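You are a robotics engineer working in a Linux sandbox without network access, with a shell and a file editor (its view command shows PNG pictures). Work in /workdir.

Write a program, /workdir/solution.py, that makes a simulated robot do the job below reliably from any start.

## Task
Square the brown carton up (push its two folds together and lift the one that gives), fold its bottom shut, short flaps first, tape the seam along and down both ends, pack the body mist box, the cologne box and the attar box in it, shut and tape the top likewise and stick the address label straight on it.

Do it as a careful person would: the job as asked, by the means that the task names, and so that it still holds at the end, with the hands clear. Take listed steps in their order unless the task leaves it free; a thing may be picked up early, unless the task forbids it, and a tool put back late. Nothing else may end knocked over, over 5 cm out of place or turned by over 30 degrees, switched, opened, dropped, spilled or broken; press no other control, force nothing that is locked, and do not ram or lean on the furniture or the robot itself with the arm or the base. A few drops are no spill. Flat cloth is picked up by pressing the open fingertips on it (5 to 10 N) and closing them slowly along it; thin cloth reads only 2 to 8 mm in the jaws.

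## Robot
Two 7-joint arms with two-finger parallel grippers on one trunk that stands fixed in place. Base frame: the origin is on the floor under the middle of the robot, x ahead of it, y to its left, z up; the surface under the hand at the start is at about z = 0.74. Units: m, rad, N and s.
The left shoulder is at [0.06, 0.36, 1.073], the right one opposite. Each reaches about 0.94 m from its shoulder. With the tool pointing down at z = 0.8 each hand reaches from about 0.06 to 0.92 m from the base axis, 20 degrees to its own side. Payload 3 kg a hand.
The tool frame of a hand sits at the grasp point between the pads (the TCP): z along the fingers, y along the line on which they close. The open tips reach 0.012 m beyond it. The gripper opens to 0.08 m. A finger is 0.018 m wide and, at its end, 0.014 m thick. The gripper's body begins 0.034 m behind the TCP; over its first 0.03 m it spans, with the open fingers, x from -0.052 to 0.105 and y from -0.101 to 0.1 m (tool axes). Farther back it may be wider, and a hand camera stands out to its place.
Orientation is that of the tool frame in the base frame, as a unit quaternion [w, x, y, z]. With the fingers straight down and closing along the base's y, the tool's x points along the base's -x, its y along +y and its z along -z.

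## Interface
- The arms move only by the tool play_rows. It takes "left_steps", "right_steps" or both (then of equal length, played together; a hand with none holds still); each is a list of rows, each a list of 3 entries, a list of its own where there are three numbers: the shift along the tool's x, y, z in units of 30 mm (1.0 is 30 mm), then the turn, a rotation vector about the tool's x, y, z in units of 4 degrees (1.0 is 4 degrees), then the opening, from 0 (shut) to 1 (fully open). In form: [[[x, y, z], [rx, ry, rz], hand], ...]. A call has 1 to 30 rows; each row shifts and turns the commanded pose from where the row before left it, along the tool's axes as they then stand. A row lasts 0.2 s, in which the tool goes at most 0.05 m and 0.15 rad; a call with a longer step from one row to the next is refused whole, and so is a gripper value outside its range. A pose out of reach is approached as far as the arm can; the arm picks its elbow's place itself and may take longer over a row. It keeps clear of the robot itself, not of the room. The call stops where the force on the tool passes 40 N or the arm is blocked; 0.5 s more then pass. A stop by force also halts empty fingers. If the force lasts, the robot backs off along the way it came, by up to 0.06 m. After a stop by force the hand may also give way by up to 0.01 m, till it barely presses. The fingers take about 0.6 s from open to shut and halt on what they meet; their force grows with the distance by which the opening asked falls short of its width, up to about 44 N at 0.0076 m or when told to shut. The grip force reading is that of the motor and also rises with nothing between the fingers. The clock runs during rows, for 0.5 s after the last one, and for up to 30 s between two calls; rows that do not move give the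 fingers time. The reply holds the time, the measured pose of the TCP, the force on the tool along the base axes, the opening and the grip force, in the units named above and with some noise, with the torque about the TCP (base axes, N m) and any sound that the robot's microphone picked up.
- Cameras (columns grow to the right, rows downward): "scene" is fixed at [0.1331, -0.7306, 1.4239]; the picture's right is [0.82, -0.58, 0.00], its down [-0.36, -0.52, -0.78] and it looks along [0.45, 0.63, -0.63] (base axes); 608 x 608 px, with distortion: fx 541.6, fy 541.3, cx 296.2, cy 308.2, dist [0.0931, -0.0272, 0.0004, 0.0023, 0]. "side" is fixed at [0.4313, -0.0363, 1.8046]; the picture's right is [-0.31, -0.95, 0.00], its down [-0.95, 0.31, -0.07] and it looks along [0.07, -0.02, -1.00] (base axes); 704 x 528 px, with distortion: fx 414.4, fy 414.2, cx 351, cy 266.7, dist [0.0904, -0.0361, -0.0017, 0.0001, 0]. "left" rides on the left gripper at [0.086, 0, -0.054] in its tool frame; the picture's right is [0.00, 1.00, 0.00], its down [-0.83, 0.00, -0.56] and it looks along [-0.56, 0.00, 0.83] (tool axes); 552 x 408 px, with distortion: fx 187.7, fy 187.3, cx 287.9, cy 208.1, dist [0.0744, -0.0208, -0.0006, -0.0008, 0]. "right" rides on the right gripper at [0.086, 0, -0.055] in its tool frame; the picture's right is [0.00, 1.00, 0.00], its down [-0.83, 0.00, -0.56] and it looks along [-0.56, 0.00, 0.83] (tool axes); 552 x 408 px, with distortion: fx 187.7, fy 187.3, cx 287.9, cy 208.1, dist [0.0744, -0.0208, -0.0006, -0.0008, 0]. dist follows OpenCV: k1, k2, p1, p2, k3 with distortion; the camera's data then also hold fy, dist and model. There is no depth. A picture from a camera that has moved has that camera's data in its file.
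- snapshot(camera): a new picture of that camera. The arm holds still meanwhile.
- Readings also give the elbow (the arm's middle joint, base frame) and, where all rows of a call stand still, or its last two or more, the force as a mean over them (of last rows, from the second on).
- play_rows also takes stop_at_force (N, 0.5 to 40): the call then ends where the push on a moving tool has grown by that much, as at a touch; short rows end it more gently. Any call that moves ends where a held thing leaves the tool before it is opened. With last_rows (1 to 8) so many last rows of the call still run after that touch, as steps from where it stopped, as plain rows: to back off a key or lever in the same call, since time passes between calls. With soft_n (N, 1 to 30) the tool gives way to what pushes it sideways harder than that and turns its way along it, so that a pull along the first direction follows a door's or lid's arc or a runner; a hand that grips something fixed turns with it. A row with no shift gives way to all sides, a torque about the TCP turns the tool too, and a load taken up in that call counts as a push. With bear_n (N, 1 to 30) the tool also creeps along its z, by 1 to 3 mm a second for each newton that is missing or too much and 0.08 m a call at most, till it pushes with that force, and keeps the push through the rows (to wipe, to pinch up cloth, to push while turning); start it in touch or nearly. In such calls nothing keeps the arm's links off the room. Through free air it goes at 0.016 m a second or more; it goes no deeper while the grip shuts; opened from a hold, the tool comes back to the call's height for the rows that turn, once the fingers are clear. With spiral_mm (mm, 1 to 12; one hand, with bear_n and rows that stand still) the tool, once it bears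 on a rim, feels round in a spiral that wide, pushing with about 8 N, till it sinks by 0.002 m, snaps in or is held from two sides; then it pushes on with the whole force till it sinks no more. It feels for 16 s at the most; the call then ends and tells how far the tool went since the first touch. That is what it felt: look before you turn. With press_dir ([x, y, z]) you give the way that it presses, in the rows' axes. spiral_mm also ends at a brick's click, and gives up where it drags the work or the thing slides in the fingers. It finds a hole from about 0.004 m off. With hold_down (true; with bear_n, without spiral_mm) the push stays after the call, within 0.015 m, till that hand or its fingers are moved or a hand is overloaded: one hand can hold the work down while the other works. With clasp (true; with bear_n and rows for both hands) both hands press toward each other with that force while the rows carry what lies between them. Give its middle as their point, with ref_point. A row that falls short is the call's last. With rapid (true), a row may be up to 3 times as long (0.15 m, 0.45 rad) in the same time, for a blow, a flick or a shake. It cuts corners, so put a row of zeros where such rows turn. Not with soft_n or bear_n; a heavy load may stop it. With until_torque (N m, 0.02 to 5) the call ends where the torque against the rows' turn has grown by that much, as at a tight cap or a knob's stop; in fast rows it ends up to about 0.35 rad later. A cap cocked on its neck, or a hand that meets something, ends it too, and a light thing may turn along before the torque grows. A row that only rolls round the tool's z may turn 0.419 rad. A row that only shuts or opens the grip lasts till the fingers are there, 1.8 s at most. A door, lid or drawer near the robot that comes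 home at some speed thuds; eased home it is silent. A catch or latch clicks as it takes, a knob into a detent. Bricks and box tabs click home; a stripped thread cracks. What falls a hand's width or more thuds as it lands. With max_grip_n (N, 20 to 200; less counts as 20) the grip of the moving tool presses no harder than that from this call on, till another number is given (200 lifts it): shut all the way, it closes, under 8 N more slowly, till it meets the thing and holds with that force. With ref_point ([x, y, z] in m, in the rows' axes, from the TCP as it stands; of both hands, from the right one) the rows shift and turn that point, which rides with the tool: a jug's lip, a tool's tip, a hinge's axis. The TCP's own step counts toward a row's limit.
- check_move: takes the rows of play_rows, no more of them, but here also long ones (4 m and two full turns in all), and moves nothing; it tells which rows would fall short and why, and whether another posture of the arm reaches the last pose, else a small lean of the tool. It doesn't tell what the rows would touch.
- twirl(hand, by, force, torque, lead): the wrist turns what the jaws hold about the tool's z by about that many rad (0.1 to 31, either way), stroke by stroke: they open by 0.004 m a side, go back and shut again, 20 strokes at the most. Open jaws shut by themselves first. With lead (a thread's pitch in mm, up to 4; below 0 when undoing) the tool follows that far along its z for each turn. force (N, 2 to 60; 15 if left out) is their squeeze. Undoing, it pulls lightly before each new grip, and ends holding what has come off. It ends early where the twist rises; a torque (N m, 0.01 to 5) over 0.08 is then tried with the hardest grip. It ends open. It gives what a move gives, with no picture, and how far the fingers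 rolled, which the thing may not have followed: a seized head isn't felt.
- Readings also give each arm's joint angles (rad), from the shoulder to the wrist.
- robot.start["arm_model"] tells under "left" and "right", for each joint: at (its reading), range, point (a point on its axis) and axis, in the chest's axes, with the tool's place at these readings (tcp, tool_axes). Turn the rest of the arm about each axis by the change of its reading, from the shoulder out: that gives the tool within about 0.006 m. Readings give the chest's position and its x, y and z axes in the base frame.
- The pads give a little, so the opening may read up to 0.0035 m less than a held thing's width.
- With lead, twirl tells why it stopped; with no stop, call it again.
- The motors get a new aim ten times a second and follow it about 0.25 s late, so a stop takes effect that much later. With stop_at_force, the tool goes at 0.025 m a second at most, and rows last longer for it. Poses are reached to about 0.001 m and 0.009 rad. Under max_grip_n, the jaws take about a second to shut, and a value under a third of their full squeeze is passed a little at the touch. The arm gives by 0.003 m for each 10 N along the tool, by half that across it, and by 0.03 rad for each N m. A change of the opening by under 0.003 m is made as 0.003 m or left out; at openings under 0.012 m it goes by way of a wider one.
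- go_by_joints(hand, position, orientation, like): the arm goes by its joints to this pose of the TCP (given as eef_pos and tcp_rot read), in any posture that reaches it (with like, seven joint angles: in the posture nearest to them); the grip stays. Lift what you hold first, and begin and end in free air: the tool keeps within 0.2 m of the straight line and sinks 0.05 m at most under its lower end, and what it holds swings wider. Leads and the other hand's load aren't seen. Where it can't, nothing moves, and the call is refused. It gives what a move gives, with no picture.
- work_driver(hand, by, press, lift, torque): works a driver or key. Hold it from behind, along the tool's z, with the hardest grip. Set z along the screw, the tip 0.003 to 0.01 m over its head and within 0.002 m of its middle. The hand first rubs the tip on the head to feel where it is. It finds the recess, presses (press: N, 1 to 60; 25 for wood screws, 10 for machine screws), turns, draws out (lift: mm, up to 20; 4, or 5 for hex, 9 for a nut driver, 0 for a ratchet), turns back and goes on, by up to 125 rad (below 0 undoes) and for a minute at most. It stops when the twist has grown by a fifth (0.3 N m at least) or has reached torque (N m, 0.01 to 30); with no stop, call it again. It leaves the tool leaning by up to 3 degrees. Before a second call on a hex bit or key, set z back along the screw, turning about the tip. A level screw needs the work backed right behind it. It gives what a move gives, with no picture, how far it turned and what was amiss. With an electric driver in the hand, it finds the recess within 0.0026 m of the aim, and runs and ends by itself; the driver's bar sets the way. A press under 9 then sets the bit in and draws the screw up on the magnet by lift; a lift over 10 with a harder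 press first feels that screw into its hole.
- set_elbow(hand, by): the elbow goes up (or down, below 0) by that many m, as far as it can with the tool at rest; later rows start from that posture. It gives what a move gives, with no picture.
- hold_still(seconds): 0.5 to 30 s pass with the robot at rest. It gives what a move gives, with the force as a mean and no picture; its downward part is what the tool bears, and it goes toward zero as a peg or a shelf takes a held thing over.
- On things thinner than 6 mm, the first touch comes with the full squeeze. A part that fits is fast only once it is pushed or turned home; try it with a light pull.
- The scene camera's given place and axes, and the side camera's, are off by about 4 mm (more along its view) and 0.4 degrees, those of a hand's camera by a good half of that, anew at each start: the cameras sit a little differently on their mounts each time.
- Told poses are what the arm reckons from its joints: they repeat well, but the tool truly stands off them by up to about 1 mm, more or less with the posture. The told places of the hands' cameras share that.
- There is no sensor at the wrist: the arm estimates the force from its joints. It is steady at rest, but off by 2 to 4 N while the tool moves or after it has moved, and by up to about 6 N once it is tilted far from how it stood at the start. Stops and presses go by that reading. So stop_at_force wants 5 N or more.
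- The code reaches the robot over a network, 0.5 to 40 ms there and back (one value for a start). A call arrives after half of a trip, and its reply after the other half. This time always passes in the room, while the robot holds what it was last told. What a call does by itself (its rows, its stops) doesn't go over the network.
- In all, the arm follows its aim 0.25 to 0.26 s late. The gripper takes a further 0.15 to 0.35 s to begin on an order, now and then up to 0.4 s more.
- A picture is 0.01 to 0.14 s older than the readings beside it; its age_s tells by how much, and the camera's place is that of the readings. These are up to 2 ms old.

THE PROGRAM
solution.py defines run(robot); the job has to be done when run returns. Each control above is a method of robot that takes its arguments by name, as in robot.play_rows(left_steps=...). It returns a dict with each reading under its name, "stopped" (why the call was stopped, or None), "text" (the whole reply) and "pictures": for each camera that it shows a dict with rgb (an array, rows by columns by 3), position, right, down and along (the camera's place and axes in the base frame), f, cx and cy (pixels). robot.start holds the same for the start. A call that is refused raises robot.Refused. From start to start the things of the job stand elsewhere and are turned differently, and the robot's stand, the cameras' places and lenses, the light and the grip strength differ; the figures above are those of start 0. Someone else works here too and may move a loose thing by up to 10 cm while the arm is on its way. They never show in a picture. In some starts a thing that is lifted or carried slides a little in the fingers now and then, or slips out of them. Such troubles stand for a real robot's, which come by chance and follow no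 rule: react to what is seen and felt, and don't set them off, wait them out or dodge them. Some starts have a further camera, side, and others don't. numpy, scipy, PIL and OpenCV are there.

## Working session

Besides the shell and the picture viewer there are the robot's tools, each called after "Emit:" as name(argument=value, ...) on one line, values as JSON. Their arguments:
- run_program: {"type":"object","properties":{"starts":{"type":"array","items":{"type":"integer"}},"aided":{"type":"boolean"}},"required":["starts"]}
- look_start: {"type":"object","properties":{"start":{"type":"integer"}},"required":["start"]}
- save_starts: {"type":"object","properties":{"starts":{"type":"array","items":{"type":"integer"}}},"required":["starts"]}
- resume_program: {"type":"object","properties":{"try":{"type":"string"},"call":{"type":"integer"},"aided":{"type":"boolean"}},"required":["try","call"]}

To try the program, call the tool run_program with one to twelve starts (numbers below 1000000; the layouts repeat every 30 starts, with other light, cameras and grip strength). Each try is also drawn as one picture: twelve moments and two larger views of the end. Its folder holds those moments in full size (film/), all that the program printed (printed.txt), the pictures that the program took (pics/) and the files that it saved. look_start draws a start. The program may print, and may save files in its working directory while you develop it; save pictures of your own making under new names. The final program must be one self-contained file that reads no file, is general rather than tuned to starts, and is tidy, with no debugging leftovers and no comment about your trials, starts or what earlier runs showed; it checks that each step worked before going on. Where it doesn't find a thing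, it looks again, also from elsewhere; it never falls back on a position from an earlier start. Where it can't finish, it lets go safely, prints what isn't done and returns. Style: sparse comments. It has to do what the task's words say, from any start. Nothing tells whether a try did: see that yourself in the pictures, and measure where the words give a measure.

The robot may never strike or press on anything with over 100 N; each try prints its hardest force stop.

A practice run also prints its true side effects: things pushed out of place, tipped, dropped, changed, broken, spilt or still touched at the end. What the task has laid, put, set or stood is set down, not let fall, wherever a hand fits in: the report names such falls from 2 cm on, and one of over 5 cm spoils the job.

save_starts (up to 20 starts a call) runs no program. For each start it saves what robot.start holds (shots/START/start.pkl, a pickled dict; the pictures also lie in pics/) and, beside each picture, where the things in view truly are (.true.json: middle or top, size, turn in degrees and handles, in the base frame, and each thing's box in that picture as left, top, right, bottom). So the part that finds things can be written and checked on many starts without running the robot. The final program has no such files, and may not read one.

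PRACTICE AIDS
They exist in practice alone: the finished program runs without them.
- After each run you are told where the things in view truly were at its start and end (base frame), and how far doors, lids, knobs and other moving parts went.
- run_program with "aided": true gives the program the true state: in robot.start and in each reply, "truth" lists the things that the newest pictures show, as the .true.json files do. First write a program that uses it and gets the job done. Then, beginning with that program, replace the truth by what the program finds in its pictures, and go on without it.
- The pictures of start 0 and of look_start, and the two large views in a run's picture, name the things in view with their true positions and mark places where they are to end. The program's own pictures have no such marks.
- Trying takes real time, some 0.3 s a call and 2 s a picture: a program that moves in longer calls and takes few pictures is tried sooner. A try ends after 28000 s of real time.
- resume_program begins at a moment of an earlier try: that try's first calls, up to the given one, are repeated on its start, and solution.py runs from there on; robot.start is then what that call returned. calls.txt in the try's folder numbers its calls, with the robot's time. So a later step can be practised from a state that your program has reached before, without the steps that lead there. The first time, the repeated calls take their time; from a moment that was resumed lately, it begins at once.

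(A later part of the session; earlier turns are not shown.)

```bash
cd /workdir; sed -n 1,400p src/j_job.py
```

```text
# ---------------------------------------------------------------- the job

def need(condition, trouble):
    if not condition:
        raise Failed(trouble)


def hands(pair):
    return dict(zip(HANDS, pair))


class Roller:
    """Leads the gun's roller over the carton with a steady push, and learns from the push where both truly are.

    The push twists the gun in the fingers. That pries weak fingers apart, which then bear more, like a soft spring.
    """

    def __init__(self, arms, carton):
        self.arms, self.carton = arms, carton
        self.offsets, self.doubt = np.zeros(3), np.diag([0.004, 0.003, 0.003]) ** 2
        self.point, self.idle, self.slack = UP_FIRST_END[0], None, None
        self.strength = 0.024 * arms.squeeze(R)

    @staticmethod
    def effect(slope):
        """How the offsets (the roller's along and across the gun, the carton's along the seam) move the contact."""
        return vec((cos(slope), sin(slope), -1), (0, 0, 0), (sin(slope), -cos(slope), 0))

    @staticmethod
    def lever(point):
        return 0.179 * sin(point[3] + 10 - point[2])

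    def twist(self, point, force):
        return force * self.lever(point) - 0.28 * cos(point[3] - 10)

    def give(self, point):
        return 0.00025 + 0.033 * self.lever(point) ** 2

    def hand(self, point, force=0.0, clear=0.0):
        """The pose to ask for, so that arm and fingers, yielding to the force, have the roller at the point."""
        t, twist = rolling(*point, 0.00025 * force - clear), self.twist(point, force)
        pry = math.copysign(0.44 * math.log(max(1, abs(twist) / self.strength)), twist)
        bend = turn(Y, deg(0.033 * force * self.lever(point) + pry), t[:3, 3])
        return self.carton @ pose(-self.effect(point[3]) @ self.offsets) @ bend @ t

    def learn(self, point, excess):
        row = vec(cos(point[2]), 0, sin(point[2])) @ self.effect(point[3])
        gain = self.doubt @ row / (row @ self.doubt @ row + (0.0004 + self.give(point)) ** 2)
        self.offsets += gain * excess
        self.doubt += 0.0006 ** 2 * np.eye(3) - np.outer(gain, row @ self.doubt)

    def lag(self, point):
        roller = apply(self.carton @ rolling(*point) @ inv(GUN_GRIP), ROLLER)
        return roller - apply(self.arms.measured(R) @ inv(self.arms.aim[R]), roller)

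    def hop(self, points):
        """Goes without pressing, as round an edge where the roller would catch, and notes the readings in free air."""
        self.arms.move(right=[self.hand(point, clear=clear) for *point, clear in points], speed=0.03, spin=0.25, rest=2)
        self.idle, self.slack = self.arms.force(R), self.lag(points[-1][:4])

    def press(self, point, force):
        """Returns the push: from the force reading, and on a long lever rather from how far the roller lags."""
        arms, give, self.point = self.arms, self.give(point), point
        arms.move(right=self.hand(point, force), speed=0.03, spin=0.25, rest=2)
        need(arms.width(R) > 0.015, "the tape gun slipped out of the fingers")
        pushes = self.idle - arms.force(R), (self.lag(point) - self.slack) / give
        facing = self.carton[:3, :3] @ vec(cos(point[2]), 0, sin(point[2]))
        push = np.average(pushes, 0, [0.0007 ** 2, give ** 2]) @ facing
        self.learn(point, (push - force) * give - 0.001 * (push < 1.5))
        return push

    def touch(self, point):
        need(any(self.press(point, 2.5) > 1.5 for _ in range(10)), "the roller did not meet the carton")

    def force(self, point):
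        """Enough for the tape to stick, and more where the fingers bear it."""
        return max([5] + [force for force in range(6, 11) if abs(self.twist(point, force)) < 0.85 * self.strength])

    def roll(self, points):
        """The tape is heard to rip off its roll as long as it sticks."""
        more, stuck = 1.0, False
        for point in points:
            force = self.force(point)
            while self.press(point, more * force) < force * (0.8 if "rip" in self.arms.heard else 1.1):
                more *= 1.08
                need(more < 1.7, "the roller lost the carton")
            stuck, self.arms.heard = stuck or "rip" in self.arms.heard, ""
        need(stuck, "the tape did not stick")

    def dab(self, point):
        """Presses, but does not insist where the roller may be over the edge already."""
        force = self.force(point)
        for _ in range(2):
            if self.press(point, force) > 0.8 * force:
                return

    def cut(self):
        for point in CUTTING:
            self.press(point, 5)
            if self.arms.heard.endswith("snap"):
                return
        raise Failed("the tape was not cut")

    def leave(self):
        self.arms.move(right=[self.hand(self.point, clear=clear) for clear in (0.005, 0.035)], speed=0.05, spin=0.3)


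class Job:
    """Each step can be begun anew after a failure."""

    def __init__(self, robot):
        self.arms = Arms(robot)
        self.scene = Scene(self.arms)
        self.loose, self.loads, self.homes, self.lost = list(BOXES), {}, {}, []
        self.stands, self.rooms, self.parked = {}, {}, {}
        self.middle, self.upright, self.aloft = None, False, False

    def steps(self):
        return [("finding the things", self.look), ("squaring the carton up", self.erect),
                ("folding the short bottom flaps", self.fold_short), ("shutting and taping the bottom", self.shut),
                ("turning the carton over", self.turn_over), ("opening the top", self.splay),
                *(("packing the " + name, functools.partial(self.pack, name)) for name in BOXES),
                ("folding the short top flaps", self.fold_short), ("shutting and taping the top", self.shut),
                ("sticking the label on", self.stick_label)]

    def attempt(self, step, tries=6):
        for left in reversed(range(tries)):
            try:
                return step()
            except Failed:
                self.let_go()
                if not left or self.loads:
                    raise

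    def let_go(self):
        for _ in range(4):
            with contextlib.suppress(Failed):
                try:
                    return self.put_down()
                finally:
                    self.back_off()

    def put_down(self):
        arms = self.arms
        if self.aloft:
            drop = min(arms.aim[h][2, 3] for h in HANDS) - TABLE - 0.105
            arms.feel(6, **{h: above(arms.aim[h], -drop) for h in HANDS})
            self.aloft = False
        arms.move(**arms.aim, rest=4)
        for hand, (name, width, _) in list(self.loads.items()):
            if arms.width(hand) < width - 0.007:
                self.lost.append(self.loads.pop(hand)[0])
            else:
                arms.rise(hand, level=TABLE + 0.25 if name in BOXES else 1.15)
                self.put(hand, self.homes[name])

    def back_off(self):
        arms = self.arms
        for hand in HANDS:
            if arms.width(hand) < 0.03 and hand not in self.loads:
                arms.grip([hand], 0.05)
        arms.feel(15, **{h: arms.aim[h] @ shift(z=-0.04) for h in HANDS})
        for hand in R, L:
            try:
                arms.rest(hand)
            except Failed:
                arms.unwind(hand, freely=arms.aim[hand][2, 3] > TABLE + 0.1)
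                raise

    # ------------------------------------------------------------ room to work

    def look(self):
        scene = self.scene
        scene.survey([GUN, "label", "leaflet", "flat carton", *BOXES])
        self.middle = flat_pose(max(0.53, scene.near + 0.12), 0, TABLE + 0.26, -90)
        for stage, beside in ("bottom", None), ("erect", "bottom"), ("pack", None), ("top", "pack"), ("turned", "pack"):
            rim, yaws, keys, body = STAGES[stage]
            near = self.stands.get(beside, self.middle)
            stand = scene.best_stand(rim, yaws, lambda frames: self.fitness(stage, frames) - detours(near, frames))
            way = scene.way(stand, near, carton_shape(rim)) if beside else stand
            self.stands[stage] = stand
            self.rooms[stage] = np.vstack([room_for(stand, keys), moved(stand, body), moved(way, carton_shape(rim))])
        del self.rooms["top"]

    def fitness(self, stage, frames):
        """How well the stage can be worked with the carton in each frame, and the gun and the label be taken."""
        scene, chain = self.scene, self.arms.chains[R]
        scores = [scene.rate(frames, *STAGES[stage][2:])]
        if stage in ("bottom", "top"):
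            at_gun = balls(chain.links(chain.postures(scene.places[GUN] @ GUN_GRIP)[0])[0], GIRTH / 2)
            scores.append([clearance(at_gun, [(t @ ON_SEAM, (0.06, 0.1, 0.25))]) / 0.03 for t in frames])
        if stage == "bottom":
            scores.append(np.maximum(scene.rate(frames, LIFTING), scores[0] - 0.8))
        if stage == "top":
            at_label = moved(scene.places["label"] @ vec(shift(0.05), pose()) @ LABEL_GRIP, hand_shape(0.04))
            scores.append([clearance(at_label, carton_blocks(t, SPLAYED)[:1]) / 0.02 for t in frames])
        return np.min(scores, 0)

    def settle(self, stage):
        """Carries the open carton by its long flaps, just over the table, to where the stage is worked."""
        arms, scene, goal = self.arms, self.scene, self.stands[stage]
        for _ in range(4):
            scene.measure_carton()
            self.make_room()
            if alike(scene.carton, goal, 0.012, 4) or np.abs(scene.flaps[2:]).max() > 28:
                return
            way = scene.way(scene.carton, goal, carton_shape(goal[2, 3]))
            arms.reach(*scene.carton @ pinching(0.035), grip=0.07)
            need(not arms.feel(8, **hands(scene.carton @ pinching(0))), "the fingers came down on the carton")
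            arms.grip(HANDS, 0, 20)
            need(min(map(arms.width, HANDS)) > 0.001, "the fingers missed the flaps")
            arms.both([t @ pinching(0.008) for t in way] + [goal @ pinching(0)], speed=0.08, spin=0.5, rest=1)
            arms.grip(HANDS, 0.06)
            scene.carton, scene.flaps[2:] = goal, 0
        raise Failed("the carton could not be carried to its place")

    def make_room(self):
        for _ in range(6):
            if not self.attempt(self.park):
                return

    def park(self):
        """Moves aside a box that is in the way, or that the hand could not take for packing. False if there is none."""
        scene = self.scene
        self.find_lost()
        room, later = np.vstack(list(self.rooms.values())), carton_blocks(self.stands["pack"], SPLAYED)
        todo, kept = [], {}
        for name in self.loose:
            place = scene.places[name]
            score, grip = self.best_grip(name, PACKING_GRIPS, scene.blocks(name, "flat carton") + later)
            score = min(score, clearance(room, [(place @ shift(z=BOX[2]), BOX)]) / 0.04)
            if score < (0 if place is self.parked.get(name) else 0.4):
                todo.append(name)
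            else:
                kept[name] = moved(place @ grip, hand_shape(0.07))
        stuck = [name for name in todo if self.best_grip(name, PARKING_GRIPS, scene.around(*BOXES))[0] < -0.3]
        if stuck:
            self.lost.append(stuck[0])
            self.draw_out([L], stuck[0], 6, lambda end: clearance(moved(end, BOX_SHAPE), scene.around(*BOXES)))
        elif todo:
            near = [n for n in self.loose if any(gap(scene.places[n], scene.places[k])[0] < 0.17 for k in todo)]
            name = max(near, key=lambda n: min(0.5, self.best_grip(n, PARKING_GRIPS)[0]) + 0.45 * (n in todo))
            grip = self.take_box(name, PARKING_GRIPS)
            room = np.vstack([room, *(hand for other, hand in kept.items() if other != name)])
            self.parked[name] = above(scene.parking(name, grip, room, later), scene.places[name][2, 3] - TABLE)
            self.put(L, self.parked[name])
        return bool(todo)

    def draw_out(self, either, name, force, gain):
        """Slides a thing that the hand has no room to take, with the fingertips on its top, to where it gains most."""
        arms, scene, place = self.arms, self.scene, self.scene.places[name]

        def merit(option):
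            hand, way = option
            end = way[-1] @ inv(way[0]) @ place
            joints, margins = arms.chains[hand].postures(way)
            arm = balls(np.vstack(arms.chains[hand].links(joints)[:, 4:]), GIRTH / 2)
            room = clearance(np.vstack([moved(way, hand_shape(0.015)), arm]), scene.around(name))
            return 3 * min(0.03, room) + min(0.1, *margins) + scene.on_table(end[None, :2, 3])[0] + gain(end)

        ways = [drawing(name, place, rot(Z, yaw)[:, 0]) for yaw in range(0, 360, 15)]
        hand, way = max(((hand, way) for hand in either for way in ways), key=merit)
        arms.reach(**{hand: above(way[-1], 0.02)}, grip=0.015)
        need(not arms.feel(10, **{hand: way[0]}), f"the hand cannot get at the {name}")
        depth = arms.press({hand: way[0]}, {hand: -Z}, force, 0.0004, reach=0.025, first=0.004)[hand]
        arms.move(**{hand: above(way[-1], -depth - 0.002)}, speed=0.04)

    # ------------------------------------------------------------ taking and putting

    def find_lost(self):
        if self.lost:
            if self.scene.carton is not None and GUN not in self.lost:
                self.scene.measure_carton()
            self.scene.survey(self.lost)
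            self.arms.rest(*HANDS)
            if GUN in self.lost:
                self.fetch_gun()
                self.scene.measure_carton()
            self.lost = []

    def way_home(self, place, handy):
        """The hand's best way with the fallen gun, and how good that is. It may be turned over at the handy spot."""
        scene, blocks, upturned = self.scene, self.scene.around(GUN), place[2, 2] < 0

        def merit(way):
            return min(0.5, *scene.rate(way, AT_GUN, blocks=blocks))

        spots = [self.homes[GUN], handy] if upturned else [self.homes[GUN]]
        goals = [spot @ turn(Z, yaw) for spot in spots for yaw in (0, 30, -30, 60, -60, 90)]
        room = moved([pose(), shift(0.17 * upturned)], GUN_SHAPE)
        goals.sort(key=lambda goal: clearance(moved(goal, room), blocks) < 0)
        grips = [(camera, lean) for lean in (0, 22) for camera in (-X, X)]
        way = max((fetching(place, goal, *grip) for goal in goals for grip in grips), key=merit)
        return way, merit(way)

    def fetch_gun(self):
        """Brings the fallen gun back to its place, in more than one go if it has to be turned over or round."""
        scene, handy = self.scene, shift(max(0.53, self.scene.near + 0.12), -0.47, TABLE)

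        def gain(end):
            return 3 * min(0.02, clearance(moved(end, GUN_SHAPE), scene.around(GUN))) - gap(handy, end)[0]

        for _ in range(12):
            place = scene.places[GUN]
            if np.less(gap(place, self.homes[GUN]), (0.04, 0.25)).all():
                return
            way, score = self.way_home(place, handy)
            if score < 0.1 and gap(handy, place)[0] > 0.07:
                self.draw_out(HANDS, GUN, 12, gain)
            else:
                self.move_gun(place, *way)
            self.arms.rest(*HANDS)
            scene.survey([GUN])
            self.arms.rest(*HANDS)
        raise Failed("the fallen tape gun could not be brought back")

    def move_gun(self, place, grip, *way):
        arms = self.arms
        arms.reach(right=above(grip, 0.05), grip=0.08)
        if not self.grasp(R, grip, 0.07, (0.017, 0.036), 200 if place[2, 2] > -0.5 else 20):
            return
        held = np.vstack([hand_shape(0.02), moved(inv(grip) @ place, GUN_SHAPE)])
        if place[2, 2] > 0.5 and clearance(moved(arms.swing(R, way[-1])[1:], held), self.scene.around(GUN)) > 0.005:
            way = way[1:]
        try:
            arms.rise(R, level=way[0][2, 3], speed=0.08)
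            arms.travel(right=way[0])
            arms.move(right=way[:-1], speed=0.06)
        finally:
            if arms.width(R) > 0.015:
                arms.feel(15, right=at_height(arms.aim[R], way[-1][2, 3]))
            arms.grip([R], 0.08)

    def hover(self, name, hands_at):
        """Goes over a thing, and follows it until a look from there agrees with the look before."""
        scene = self.scene
        for _ in range(5):
            place = scene.places[name]
            views = hands_at(place)
            if not scene.see(name, scene.look_from(**views), within=0.13):
                scene.survey([name], list(views))
                if scene.places[name][2, 2] < 0.9:
                    self.homes.setdefault(name, place)
                    self.lost.append(name)
                    raise Failed(f"the {name} has tipped over")
            elif alike(place, scene.places[name], 0.008, 6):
                return scene.places[name]
        raise Failed(f"the {name} was not found where it was")

    def best_grip(self, name, grips, blocks=None):
        frames = self.scene.places[name] @ grips
        on_end = self.scene.places[name][2, 3] > TABLE + 0.04
        scores = self.scene.rate(frames, AT_BOX, blocks=blocks or self.scene.around(name)) - 2 * on_end
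        liking = 0.05 * (frames[:, 1, 0] - frames[:, 0, 0]) - 0.004 * np.arange(len(grips))
        best = (np.minimum(scores, 0.7) + liking).argmax()
        return scores[best], grips[best]

    def grasp(self, hand, goal, opening, widths, force):
        """From over the goal, feels down to it and shuts. Goes up again unless the fingers then hold such a width."""
        arms = self.arms
        arms.move(**{hand: above(goal, 0.035)}, speed=0.05, grip=opening, rest=1)
        if not arms.feel(9, **{hand: goal}):
            arms.grip([hand], max(0, widths[0] - 0.02), force)
            if widths[0] < arms.width(hand) < widths[1]:
                return True
            arms.grip([hand], opening)
        arms.move(**{hand: above(goal, 0.05)}, speed=0.05)
        return False

    def take(self, hand, name, choose_grip, *fingers):
        """Lifts a thing, after a last look from just over it. Returns the grip."""
        arms = self.arms
        for _ in range(5):
            place = self.hover(name, lambda at: {hand: above(at @ choose_grip(), 0.14)})
            grip = choose_grip()
            arms.reach(**{hand: above(place @ grip, 0.05)}, level=arms.aim[hand][2, 3])
            if self.scene.still_there(name, hand) and self.grasp(hand, place @ grip, *fingers):
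                self.loads[hand] = name, arms.width(hand), grip
                self.homes.setdefault(name, place)
                arms.move(**{hand: lifting(place, grip, arms.squeeze(hand))}, speed=0.04, spin=0.5)
                return grip
        raise Failed(f"the {name} could not be taken")

    def take_box(self, name, grips):
        def choose_grip():
            score, grip = self.best_grip(name, grips)
            need(score > -0.3 or grips is PARKING_GRIPS, f"the {name} lies where it cannot be taken for packing")
            return grip

        self.homes.pop(name, None)
        return self.take(L, name, choose_grip, 0.07, (0.031, 0.057), 20)

    def take_gun(self):
        self.take(R, GUN, lambda: GUN_GRIP, 0.06, (0.017, 0.027), 200)

    def check_load(self, hand):
        name, width, _ = self.loads[hand]
        need(self.arms.width(hand) > width - 0.007, f"the {name} slipped out of the fingers")
```

```bash
cd /workdir; sed -n 400,780p src/j_job.py; cat tools/sigs.py
```

```text
        need(self.arms.width(hand) > width - 0.007, f"the {name} slipped out of the fingers")

    def carry(self, hand, goal):
        """Carries the hand's load nowhere higher than it takes to clear the other things."""
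        arms, name = self.arms, self.loads[hand][0]
        way, shape = arms.swing(hand, goal), WITH_BOX if name in BOXES else WITH_GUN
        blocks = self.scene.around(name) + [(pose(), (9, 9, TABLE))]

        def lowest(t):
            tight = [z for z in np.arange(0.09, 0.41 if name == GUN else 0.35, 0.01)
                     if clearance(moved(at_height(t, TABLE + z), shape), blocks) < 0.03]
            return TABLE + max(tight, default=0.09) + 0.01

        heights = ndimage.maximum_filter1d(list(map(lowest, way)), 3)
        heights[::8] = np.maximum(heights[::8], (way[0][2, 3], goal[2, 3]))
        heights = np.minimum(np.maximum.accumulate(heights), np.maximum.accumulate(heights[::-1])[::-1])
        arms.rise(hand, level=heights[0])
        arms.unwind(hand, beyond=0.7)
        arms.travel(**{hand: goal}, heights=heights)
        arms.sink(heights[-1] - goal[2, 3], **{hand: goal})
        self.check_load(hand)

    def put(self, hand, place):
        arms, (name, _, grip) = self.arms, self.loads[hand]
        way = lifting(place, grip, arms.squeeze(hand))[::-1]
        self.carry(hand, way[0])
        arms.move(**{hand: way}, speed=0.04, spin=0.5)
        arms.feel(8, **{hand: above(place @ grip, -0.001)})
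        self.check_load(hand)
        arms.grip([hand], arms.width(hand) + 0.02)
        self.scene.places[name] = place
        del self.loads[hand]
        arms.rise(hand, level=TABLE + 0.15)

    def tidy_gun(self):
        """A gun that has slid in the fingers comes to lie off its place, and is put right."""
        for _ in range(4):
            place = self.hover(GUN, lambda at: {R: above(at @ GUN_GRIP, 0.14)})
            if alike(place, self.homes.setdefault(GUN, place), 0.022, 12):
                del self.homes[GUN]
                return
            self.take_gun()
            self.put(R, self.homes[GUN])
        raise Failed("the tape gun could not be put back")

    # ------------------------------------------------------------ squaring up

    def look_at_flat(self):
        def hands_at(place):
            middle = place[:3, 3]
            return {h: viewing(np.clip(middle + (-0.04, 0.17 * SIDE[h], 0.36), (0.38, -9, 0), (0.62, 9, 9)),
                               middle + (0.03, 0.03 * SIDE[h], 0), X) for h in HANDS}
        return self.hover("flat carton", hands_at)

    def lay_out(self):
        """Slides the flat carton to where both folds can be reached."""
        arms, scene = self.arms, self.scene
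        spots = grid((0.1, 0.125, 0.15, 0.18, 0.22), np.arange(-0.25, 0.11, 0.04), (-100, -90, -80))
        frames = vec(*(flat_pose(scene.near + x, y, TABLE, yaw) for x, y, yaw in spots))
        for _ in range(4):
            start = goal = self.look_at_flat()
            scores, score = scene.rate(frames, SQUEEZING, RISING_SHAPE), scene.rate(start, SQUEEZING, RISING_SHAPE)[0]
            if score < 0.5 * scores.max() or abs(yaw_of(start) + 92) > 16:
                goal = frames[np.argmax(scores - detours(start, frames))]
            way = scene.way(start, goal, FLAT_SHAPE)
            self.rooms["flat"] = np.vstack([room_for(goal, SQUEEZING),
                                            moved(start if goal is start else way, FLAT_SHAPE)])
            before = arms.last["clock"]
            self.make_room()
            if goal is start:
                return start if arms.last["clock"] == before else self.look_at_flat()
            options = [shift(y=y) @ turn(Z, yaw)
                       for yaw, y in grid((0, 20, -20, 35, -35), (0, 0.02, -0.02, 0.04, -0.04))
                       if abs(y) + 0.115 * abs(sin(yaw)) < 0.076]
            option = max(options, key=lambda t: min(0.7, scene.rate(way[::4] @ t, DRAGGING).min()))
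            over = hands(start @ option @ dragging(0.02))
            arms.reach(**over, grip=0.07, level=TABLE + 0.15)
            arms.press(over, {L: -Z, R: -Z}, 8, 0.0003, first=0.009)
            hold = inv(start) @ vec(arms.aim[L], arms.aim[R])
            arms.both([t @ hold for t in way[1:]], speed=0.06, spin=0.4, rest=1)
            scene.places["flat carton"] = goal
        raise Failed("the flat carton could not be slid clear")

    def squeeze(self):
        """Pushes the flat carton's folds together and lifts the right one."""
        arms, scene = self.arms, self.scene
        flat = self.lay_out()
        arms.reach(*above(flat @ at_folds(0.014), 0.05), level=TABLE + 0.15)
        need(scene.between_hands(flat), "the flat carton was not where it had been")
        arms.both(above(flat @ at_folds(0.014), 0.02), speed=0.05, grip=0.05)
        need(not arms.feel(12, **hands(above(flat @ at_folds(0.014), 0.003))), "the fingers came down on something")
        arms.both([flat @ at_folds(0.007), flat @ at_folds(0)], speed=0.012, rest=2)
        arms.both(flat @ lifting_fold(5), speed=0.012)
        arms.both([flat @ lifting_fold(angle) for angle in range(10, 26, 5)], speed=0.04, rest=2)
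        need((arms.force(R) - arms.force(L)) @ flat[:3, 0] > 9, "the fold did not come up")
        return flat

    def erect(self):
        arms, scene = self.arms, self.scene
        if scene.carton is not None:
            return
        flat = self.squeeze()
        ends = [apply(t, (-0.009, 0, TIP)) for t in lifting_fold(25)]
        slope = deg(math.asin(unit(ends[1] - ends[0])[2]))
        low = flat @ pose((ends[0] + ends[1]) / 2, rot(Y, -slope))
        frames = [above(low, z) for z in (0.025, 0.05, 0.075)]
        frames += [blend(frames[-1], self.middle, min(1, f)) for f in np.arange(1, 16) / 5]
        angles = np.interp(range(18), (0, 7, 10, 17), (28, 38, 55, 100))
        tilts = [(np.interp(a, (25, 55, 100), (8 - slope, 20, 90)), np.interp(a, (25, 55, 100), (20 + slope, 30, 90)))
                 for a in angles]
        self.aloft = True
        arms.both([frame @ between_folds(a, tilt) for frame, a, tilt in zip(frames, angles, tilts)] + [
            self.middle @ between_folds(OVERBEND - 12)], speed=0.08, spin=0.5)
        arms.both(self.middle @ between_folds(OVERBEND), speed=0.015)
        line = self.stands["erect"] @ FOLD_LINE
        frames = [self.middle @ turn(X, -roll) for roll in range(10, 91, 10)]
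        frames += [blend(frames[-1], above(line, 0.1), f) for f in (0.25, 0.5, 0.75, 1)] + [above(line, 0.02)]
        arms.both([frame @ between_folds(OVERBEND) for frame in frames], speed=0.08, spin=0.5)
        arms.both([line @ between_folds(OVERBEND), line @ between_folds(60, gap_width=0.02)], speed=0.04)
        scene.carton, self.aloft = self.stands["erect"], False
        del scene.places["flat carton"], self.rooms["flat"]
        self.withdraw(turn(X, -90) @ between_folds(90, gap_width=0.1))

    def withdraw(self, pair):
        """Level hands turn down again only where they point across their forearms, lest a wrist lock."""
        self.arms.reach(*above(self.middle, 0.11) @ pair, level=TABLE + 0.37)
        self.arms.rest(*HANDS)

    # ------------------------------------------------------------ folding and taping

    def fold_short(self):
        scene = self.scene
        for _ in range(4):
            scene.measure_carton()
            if scene.flaps[:2].min() < 62:
                self.push_short()
            elif scene.flaps[2:].min() < -25:
                self.raise_long()
            else:
                return
        raise Failed("the flaps did not stay folded")

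    def push_short(self):
        """Bends the short flaps well past shut, since they spring back, and leaves along their arc."""
        arms, scene = self.arms, self.scene
        way = [(-0.02, 0.045), (0.028, 0.032), (0.028, 0), (0.024, -0.02 if self.upright else -0.024),
               (0.04, -0.014), (0.042, 0.004), (0.035, 0.03), (0.02, 0.1)]
        way = [scene.carton @ pushing(*point, tilt=20 * self.upright)
               for point in [(-0.08, 0.02), (-0.06, 0.02), (-0.045, 0.028)] * self.upright + way]
        arms.reach(*way[0], grip=0.08)
        arms.both(way[1:-4], speed=0.04, rest=10)
        arms.both(way[-4:], speed=0.05)
        scene.flaps[:2], scene.skew = 80, 0.0

    def raise_long(self):
        arms, scene = self.arms, self.scene
        arms.reach(*scene.carton @ raising(-65), grip=0.06)
        arms.both([scene.carton @ raising(angle) for angle in range(-55, 16, 10)], speed=0.04, rest=10)
        arms.both([scene.carton @ raising(angle) for angle in (0, -15, -30, -45)], speed=0.06)
        scene.flaps[2:] = -10

    def shut(self):
        arms, scene = self.arms, self.scene
        self.settle("top" if self.upright else "bottom")
        if scene.flaps[2:].min() < 40:
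            self.fold_long()
            scene.measure_carton()
        if scene.flaps[2:].min() < 75 or not scene.is_taped():
            self.hold_seam()
            self.tape()
            need(scene.is_taped(), "the tape does not lie along the seam and down both ends")
        self.tidy_gun()
        arms.rest(*HANDS)

    def hold_seam(self):
        arms, scene = self.arms, self.scene
        arms.rest(R)
        on_seam = scene.carton @ ON_SEAM
        arms.reach(above(on_seam, 0.055), level=on_seam[2, 3] + 0.1, grip=0.08)
        arms.play({L: [(above(on_seam, z), np.interp(z, (0.005, 0.045), (0.045, 0.08)))
                       for z in np.linspace(0.05, 0, 13)]})
        self.hold(on_seam, 20)
        scene.flaps[:] = 90
        scene.measure_carton([R])

    def fold_long(self):
        """Pushes one long flap after the other shut by its edge; they spring back half way."""
        arms, scene = self.arms, self.scene
        carton = scene.carton

        def edge(out, first, last):
            return [carton @ on_edge(out, angle) for angle in np.linspace(first, last, 2 + int(abs(last - first) / 12))]

        near, far = np.where(scene.flaps[2:] > 20, scene.flaps[2:], np.minimum(scene.flaps[2:], 0)) - 12
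        arms.reach(carton @ ON_SHORT_FLAPS, carton @ shift(y=0.05, z=0.03) @ on_edge(Y, far), grip=0.08)
        arms.move(right=carton @ on_edge(Y, far), speed=0.08)
        arms.move(right=edge(Y, far, 56), speed=0.035, rest=1)
        arms.move([above(arms.aim[L], 0.03), carton @ OVER_NEAR_FLAP], speed=0.1)
        arms.reach(carton @ shift(y=-0.02) @ on_edge(-Y, near), level=carton[2, 3] + 0.1)
        arms.move(right=edge(Y, 56, 88), speed=0.035)
        arms.move(edge(-Y, near, 28), speed=0.035, rest=2)
        arms.move(right=edge(Y, 88, 40) + [carton @ shift(y=0.06, z=0.05) @ on_edge(Y, 40)], speed=0.08)
        arms.move(edge(-Y, 28, 88), speed=0.035, rest=15)
        arms.move(edge(-Y, 88, 40), speed=0.08)
        scene.flaps[2:] = 50

    def hold(self, start, force):
        """The left hand, which already bears on the flaps, goes down until it holds the carton with that force."""
        for depth in np.arange(0.002, 0.016, 0.0015):
            self.arms.move(above(start, -depth), speed=0.02, rest=2)
            if self.arms.force(L)[2] > force - 3:
                return
        raise Failed("the hand did not come down on the flaps")

    def tape(self):
        arms, carton = self.arms, self.scene.carton
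        self.take_gun()
        roller = Roller(arms, carton)
        start = roller.hand(UP_FIRST_END[0], clear=0.025)
        self.carry(R, at_height(start, carton[2, 3] + 0.24))
        need(self.scene.gun_sits_right(), "the tape gun has slid in the fingers")
        arms.sink(arms.aim[R][2, 3] - start[2, 3], right=start)
        try:
            self.roll_tape(roller)
        finally:
            roller.leave()
        arms.move(above(arms.aim[L], 0.1), above(arms.aim[R], 0.1), speed=0.12)
        arms.move(right=carton @ rolling(0, 0.1, -90, -105), speed=0.15)
        self.put(R, self.homes[GUN])

    def roll_tape(self, roller):
        """The left hand holds the carton all along, and steps off the seam when the roller has the flaps."""
        arms, carton = self.arms, self.scene.carton
        arms.heard = ""
        roller.hop([(*UP_FIRST_END[0], 0.012)])
        roller.touch(UP_FIRST_END[0])
        roller.roll(UP_FIRST_END)
        roller.hop(ROUND_FIRST_EDGE)
        roller.roll(ONTO_SEAM)
        arms.move(above(arms.aim[L], 0.04), speed=0.05)
        arms.travel(carton @ shift(0, -0.01, 0.04) @ BESIDE_SEAM, grip=0.08)
        arms.move([above(carton @ BESIDE_SEAM, 0.015), carton @ BESIDE_SEAM], speed=0.05)
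        self.hold(carton @ BESIDE_SEAM, 16)
        roller.roll(ALONG_SEAM)
        roller.dab(SEAM_END)
        roller.hop(ROUND_SECOND_EDGE)
        roller.touch(DOWN_SECOND_END[0])
        roller.roll(DOWN_SECOND_END)
        roller.cut()

    # ------------------------------------------------------------ packing

    def swivel(self, goal):
        """Moves the upended carton, which has no flaps to be taken by, between the fingertips of both hands."""
        arms, scene, start = self.arms, self.scene, self.scene.carton
        arms.reach(*start @ hugging(0.025), grip=0.04)
        arms.press(hands(start @ hugging(0.006)), {L: start[:3, 1], R: -start[:3, 1]}, 9, 0.0003, first=0.006)
        hold = inv(start) @ vec(arms.aim[L], arms.aim[R])
        way = [above(t, 0.008) for t in scene.way(start, goal, carton_shape(UPENDED))]
        arms.both([t @ hold for t in (*way, goal)] + [goal @ hugging(0.025)], speed=0.04, spin=0.4)
        scene.carton = goal
        scene.measure_carton()

    def turn_over(self):
        arms, scene = self.arms, self.scene
        if self.upright:
            return
        scene.measure_carton()
        if scene.rate(scene.carton, LIFTING)[0] < -0.5:
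            self.swivel(self.stands["erect"])
        start = scene.carton @ DIAGONAL
        end = self.stands["turned"] @ TURNED_DIAGONAL
        arms.reach(*above(self.middle, 0.11) @ clasping(0.1, 76), grip=0.036)
        arms.reach(*start @ clasping(0.025, 76))
        inward = {L: start[:3, 0], R: -start[:3, 0]}
        depth = arms.press(hands(start @ clasping(0.006, 76)), inward, 10, 0.0004, first=0.006)
        width = 0.006 - (depth[L] + depth[R]) / 2
        frames = [blend(above(start, 0.11), self.middle, f) for f in np.linspace(0, 1, 5)]
        frames += [self.middle @ turn(X, -spin) for spin in range(20, 181, 20)]
        frames += [blend(frames[-1], above(end, 0.11), f) for f in (0.25, 0.5, 0.75, 1)]
        self.aloft = True
        arms.both([above(start, 0.043) @ clasping(width, 76), *(frame @ clasping(width, 90) for frame in frames),
                   above(end, 0.025) @ clasping(width, 104)], speed=0.08, spin=0.55)
        arms.both(end @ clasping(width, 104), speed=0.025, rest=2)
        arms.both(above(end, 0.002) @ clasping(0.025, 104), speed=0.04)
        scene.carton, scene.flaps[:], self.upright, self.aloft = self.stands["turned"], 0, True, False
        del self.rooms["bottom"]
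        self.withdraw(turn(X, 180) @ clasping(0.1, 104))

    def splay(self):
        """Bends the top flaps out of the hand's way."""
        arms, scene = self.arms, self.scene
        self.settle("pack")
        for axis, most in (Y, -80), (X, -98):
            arms.reach(*scene.carton @ splaying(axis, 16), grip=0.04, level=TABLE + 0.25)
            arms.both([scene.carton @ splaying(axis, angle) for angle in np.linspace(0, most, 9)], speed=0.04, rest=5)
            arms.both([scene.carton @ splaying(axis, angle) for angle in np.linspace(most, 0.35 * most, 4)], speed=0.06)
        scene.flaps[:] = SPLAYED
        scene.measure_carton()
        need((scene.flaps - SPLAYED).max() < 24, "the top flaps did not stay open")
        self.stands["pack"], self.rooms = scene.carton, {"pack": moved(scene.carton, SPLAYED_SHAPE)}
        arms.rest(*HANDS)

    def pack(self, name):
        arms, scene = self.arms, self.scene
        if name not in self.lost or not scene.is_packed(name):
            self.find_lost()
            if self.best_grip(name, PACKING_GRIPS)[0] < 0:
                self.make_room()
            goal = scene.carton @ BOX_PLACES[-len(self.loose)]
            self.take_box(name, PACKING_GRIPS)
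            self.carry(L, above(goal, 0.18))
            arms.move(above(goal, 0.05), speed=0.1)
            arms.feel(10, left=goal)
            self.check_load(L)
            arms.grip([L], arms.width(L) + 0.01)
            self.lost.append(self.loads.pop(L)[0])
            need(scene.is_packed(name), f"the {name} is not in the carton")
        self.lost.remove(name)
        self.loose.remove(name)
        del scene.places[name]

    # ------------------------------------------------------------ the label

    def take_label(self):
        """Pinches the label's corner from the side, or aslant if it is too far off. Returns how it is held."""
        arms = self.arms
        place = self.hover("label", lambda at: {R: at @ pose((0.02, -0.03, FEEDER + 0.13), axes(-Z, -Y))})
        slants = [(yaw, place @ turn(Z, yaw, LABEL_GRIP[:3, 3])) for yaw in range(0, -41, -8)]
        margins = arms.chains[R].postures([t @ shift(0.05) @ LABEL_GRIP for _, t in slants])[1]
        yaw, place = slants[np.minimum(0.05, margins).argmax()]
        arms.reach(right=place @ shift(0.05) @ LABEL_GRIP, grip=0.04, level=TABLE + 0.22)
        arms.move(right=place @ LABEL_GRIP, speed=0.04, rest=1)
        arms.move(right=above(place @ LABEL_GRIP, 0.006), speed=0.006, grip=0, max_grip_n=20, rest=3)
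        peeling = [place @ shift(x, -0.002, z) @ LABEL_GRIP for x, z in ((0, 0.012), (0.003, 0.03), (0.008, 0.1))]
        arms.move(right=peeling, speed=0.03)
        return turn(Y, -yaw) @ LABEL_HELD

    def stick_label(self):
        arms, scene = self.arms, self.scene
        scene.measure_carton()
        arms.rest(*HANDS)
        if scene.see_label(scene.carton @ LABEL_PLACE) is None:
            arms.rest(L)
            self.lay_label(self.take_label())
        lie = scene.see_label(scene.carton @ LABEL_PLACE)
        need(lie is not None and abs(yaw_of(lie)) < 8, "the label does not lie straight on the carton")
        arms.rest(*HANDS)

    def lay_label(self, held):
        """The right hand lays the label's free edge on, the left presses that down and then the rest."""
        arms, scene, carton = self.arms, self.scene, self.scene.carton
        arms.reach(right=carton @ labelling(0.03) @ LABEL_HELD @ inv(held), level=TABLE + 0.22)
        slide = scene.see_label(arms.measured(R) @ held)
        need(slide is not None, "the label is not in the fingers")
        mend = LABEL_HELD @ inv(held if alike(slide, pose(), 0.006, 4) else held @ slide)
        arms.travel(carton @ shift(y=-0.02, z=0.09) @ ON_LABEL, carton @ labelling(0.03) @ mend)
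        arms.move(right=carton @ labelling(0.0005) @ mend, speed=0.03, rest=2)
        arms.move(above(carton @ ON_LABEL, 0.01), grip=0.03, speed=0.08)
        arms.press({L: above(carton @ ON_LABEL, 0.004)}, {L: -Z}, 5, 0.0004, first=0.003)
        arms.move(right=carton @ labelling(0.004) @ mend, grip=0.008, rest=5)
        arms.move(right=[carton @ labelling(0.002, back) @ mend for back in (0.012, 0.04)], speed=0.025)
        arms.move(above(arms.aim[L], 0.02), carton @ labelling(0.05, 0.06), speed=0.06, grip=0.04)
        for across in 0.022, 0.044, -0.004:
            over = carton @ shift(y=across, z=0.004) @ ON_LABEL
            arms.move(above(over, 0.01), speed=0.06)
            arms.press({L: over}, {L: -Z}, 8, 0.0004, first=0.003)
            arms.move(above(over, 0.01), speed=0.06)
        arms.rest(*HANDS)


def run(robot):
    job = Job(robot)
    steps = job.steps()
    for k, (_, step) in enumerate(steps):
        try:
            job.attempt(step)
        except (Failed, robot.Refused) as trouble:
            print(f"Stopped: {trouble}. Not done: " + "; ".join(name for name, _ in steps[k:]) + ".")
            return
import sys; _src=open('/workdir/tools/dry.py').read().split("if __name__==")[0]; exec(_src)
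def sig(ch,t):
    q,m=ch.postures(t); p,r,pts,dirs=ch.forward(q); c=np.concatenate([np.cross(dirs,p[:,None]-pts),dirs],2)
    return np.linalg.svd(c,compute_uv=False)[0,-1]
def one(n):
    global LAYOUT
    LAYOUT=LAY[n]; d=Dry(n); job=Job(d); d.job=job; d.step=0; job.look(); o=[]
    for st in 'bottom','top':
        K=job.stands[st]; ch=job.arms.chains[L]
        o.append(f"{fmt(K)} {job.fitness(st,K[None])[0]:.2f} "+' '.join(f'{sig(ch,K@t)*1000:.0f}' for t in (ON_SHORT_FLAPS,OVER_NEAR_FLAP,on_edge(-Y,-15),on_edge(-Y,28),on_edge(-Y,88),ON_SEAM,BESIDE_SEAM)))
    return f'{n} '+' | '.join(o)+f" p{job.fitness('pack',job.stands['pack'][None])[0]:.2f}"
if __name__=='__main__':
    import multiprocessing as mp
    with mp.Pool(2) as p: print('\n'.join(p.map(one,list(map(int,sys.argv[1:])) or range(30),1)))
```

```bash
cd /workdir; cat tmp/sigs0.txt; grep -n "def rate" -A32 src/h_scene.py; grep -n "def best_stand" -A22 src/h_scene.py
```

```text
0 (0.46,-0.02,-149) 0.80 191 201 81 73 104 146 60 | (0.50,0.10,-176) 0.98 203 213 201 189 154 97 172 p1.00
1 (0.43,0.02,-144) 0.80 180 204 67 60 82 122 49 | (0.50,0.16,-181) 1.00 203 220 222 214 171 88 197 p1.00
2 (0.42,0.04,-144) 0.65 177 204 67 63 84 114 54 | (0.44,0.10,-163) 0.89 161 196 125 121 90 47 115 p1.00
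3 (0.42,0.04,-144) 0.69 179 204 68 64 84 115 54 | (0.44,0.10,-160) 0.90 157 194 116 112 82 49 108 p1.00
4 (0.42,0.03,-144) 0.71 177 203 66 60 81 116 50 | (0.49,0.18,-181) 1.00 199 220 218 209 168 77 195 p1.00
5 (0.42,-0.03,-144) 0.46 179 197 57 41 73 139 30 | (0.45,0.21,-176) 0.85 175 203 182 172 134 50 160 p0.80
6 (0.49,-0.07,-152) 0.83 191 192 85 77 135 179 62 | (0.54,0.07,-181) 1.00 208 209 222 208 178 138 194 p1.00
7 (0.43,0.02,-144) 0.79 180 204 67 60 82 122 49 | (0.47,0.09,-168) 0.92 180 205 151 144 113 64 132 p1.00
8 (0.48,-0.05,-152) 0.81 193 196 89 81 126 167 66 | (0.46,0.09,-165) 0.92 177 203 141 134 104 62 124 p1.00
9 (0.50,-0.08,-157) 0.79 188 189 107 99 153 186 83 | (0.53,0.08,-179) 1.00 209 211 223 204 170 122 187 p1.00
10 (0.43,0.01,-144) 0.81 182 203 67 57 81 128 46 | (0.46,0.09,-165) 0.92 177 203 141 134 104 62 124 p1.00
11 (0.47,-0.04,-149) 0.82 192 198 77 69 111 158 55 | (0.49,0.17,-179) 0.93 195 218 209 199 159 74 184 p1.00
12 (0.43,0.01,-144) 0.81 182 203 67 58 81 128 46 | (0.46,0.09,-168) 0.90 177 204 149 142 111 60 131 p1.00
13 (0.45,-0.00,-147) 0.79 187 203 76 68 93 134 56 | (0.50,0.10,-176) 0.99 203 214 201 189 154 97 172 p1.00
14 (0.43,0.01,-144) 0.82 181 203 67 57 81 127 46 | (0.42,0.17,-163) 0.45 147 179 117 116 89 15 112 p0.65
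15 (0.42,0.03,-144) 0.77 178 204 67 61 82 118 51 | (0.45,0.10,-163) 0.90 164 198 127 123 92 49 116 p1.00
16 (0.48,-0.05,-152) 0.82 193 196 89 81 126 167 66 | (0.56,0.05,-184) 1.00 202 203 215 205 184 159 197 p1.00
17 (0.46,-0.02,-147) 0.78 190 201 73 65 98 147 52 | (0.47,0.09,-168) 0.92 180 205 151 144 113 64 132 p1.00
18 (0.41,0.03,-144) 0.64 175 203 65 59 81 115 50 | (0.44,0.10,-160) 0.90 157 194 116 112 82 49 108 p1.00
19 (0.34,-0.12,-120) 0.44 168 172 61 90 113 180 78 | (0.45,0.18,-179) 0.84 173 206 189 178 140 55 165 p0.84
20 (0.47,-0.03,-149) 0.81 192 199 79 71 109 154 58 | (0.51,0.09,-176) 0.99 205 213 203 190 156 103 172 p1.00
21 (0.48,-0.05,-152) 0.81 193 196 89 81 126 167 66 | (0.45,0.21,-176) 0.84 174 202 181 171 134 49 159 p1.00
22 (0.47,-0.04,-149) 0.82 192 198 77 69 111 158 55 | (0.45,0.10,-163) 0.91 167 199 130 125 94 52 117 p0.98
23 (0.47,-0.04,-149) 0.82 192 198 77 69 111 158 55 | (0.45,0.10,-163) 0.91 167 199 130 125 94 52 117 p0.98
24 (0.43,0.01,-144) 0.81 181 203 67 57 81 127 46 | (0.46,0.09,-165) 0.92 177 203 141 134 104 62 124 p1.00
25 (0.46,-0.02,-149) 0.81 191 201 81 73 104 146 60 | (0.49,0.18,-181) 1.00 199 220 218 209 168 77 195 p1.00
26 (0.65,0.04,-200) -0.09 164 156 158 163 164 187 164 | (0.60,-0.08,-200) 0.64 155 157 169 166 159 184 165 p1.00
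27 (0.46,-0.02,-149) 0.81 191 201 81 74 105 146 60 | (0.49,0.18,-181) 1.00 199 220 218 209 168 78 195 p1.00
28 (0.51,-0.10,-157) 0.83 183 185 103 96 160 190 79 | (0.51,0.10,-179) 1.00 206 214 217 203 165 106 184 p1.00
29 (0.48,-0.05,-152) 0.81 193 196 89 81 126 167 66 | (0.54,0.07,-181) 1.00 208 209 223 208 177 134 193 p1.00
168:    def rate(self, frames, keys, body=None, blocks=None):
169-        """For each frame, how well the keys are reached clear of the things and the other arm. 1 is ample."""
170-        frames = np.reshape(frames, (-1, 4, 4))
171-        blocks = self.blocks("flat carton", *BOXES) if blocks is None else blocks
172-        shape = np.vstack([room_for(pose(), keys)] + ([] if body is None else [body]))
173-        scores = np.minimum(1, [clearance(moved(frame, shape), blocks) / 0.015 for frame in frames])
174-        for key in keys:
175-            hopeful, links = scores > -1, []
176-            if not hopeful.any():
177-                break
178-            for hand, (t, _) in key.items():
179-                joints, margins = self.arms.chains[hand].postures(frames[hopeful] @ t)
180-                scores[hopeful] = np.minimum(scores[hopeful], margins / 0.25)
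181-                links.append(self.arms.chains[hand].links(joints))
182-            if len(links) == 2:
183-                apart = np.linalg.norm(links[0][:, :, None] - links[1][:, None], axis=3)
184-                apart[:, :4, :4] = 1
185-                scores[hopeful] = np.minimum(scores[hopeful], (apart.min((1, 2)) - GIRTH) / 0.025)
186-        return np.maximum(scores, -1)
187-
188-    def way(self, start, goal, body):
189-        """A way along the table, bowed toward the robot as far as it takes to pass the things."""
190-        blocks = self.blocks("flat carton", *BOXES)
191-        ways = [[shift(-bow * sin(180 * f)) @ blend(start, goal, f) for f in np.linspace(0, 1, 13)]
192-                for bow in (0, 0.025, 0.05, 0.08)]
193-        return max(ways, key=lambda way: min(0.012, clearance(moved(way[1:-1], body), blocks)))
194-
195-    def best_stand(self, rim, yaws, merit):
196-        """Where the carton stands best: first coarsely, then finely.
197-
198-        On a table that begins far off it keeps to the right, to leave the boxes room, and its shut bottom may jut out.
199-        """
200-        far = np.clip(self.near - 0.46, 0, 0.05)
195:    def best_stand(self, rim, yaws, merit):
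196-        """Where the carton stands best: first coarsely, then finely.
197-
198-        On a table that begins far off it keeps to the right, to leave the boxes room, and its shut bottom may jut out.
199-        """
200-        far = np.clip(self.near - 0.46, 0, 0.05)
201-        edge = self.near - far * (rim == UPRIGHT)
202-        options = coarse = grid((0.008, 0.025, 0.045, 0.07, 0.1, 0.13),
203-                                np.arange(-0.29, min(0.26, self.left - 0.13), 0.03), yaws)
204-        for _ in range(2):
205-            frames = vec(*(flat_pose(edge + 0.1 * abs(cos(yaw)) + 0.07 * abs(sin(yaw)) + x, y, rim, yaw)
206-                           for x, y, yaw in options))
207-            best = np.argsort(60 * far * np.maximum(-0.08, options[:, 1]) - merit(frames))[:5]
208-            options = np.vstack(options[best, None] + grid((-0.01, 0, 0.01), (-0.011, 0, 0.011), (-3, 0, 3)))
209-            options = np.clip(options, coarse.min(0), coarse.max(0))
210-        return frames[best[0]]
211-
212-    def parking(self, name, grip, room, later):
213-        """A spot of bare table outside the room, where the box can be put with that grip and later be taken from."""
214-        blocks = self.around(name)
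215-        room = room[room[:, 2] - room[:, 3] < TABLE + 0.06]
216-        spots = grid(np.arange(0.25, 0.93, 0.03), np.arange(self.left - 0.071, 0, -0.03))
217-        frames = vec(*(flat_pose(x, y, TABLE, yaw) for x, y in spots[self.on_table(spots)]
```

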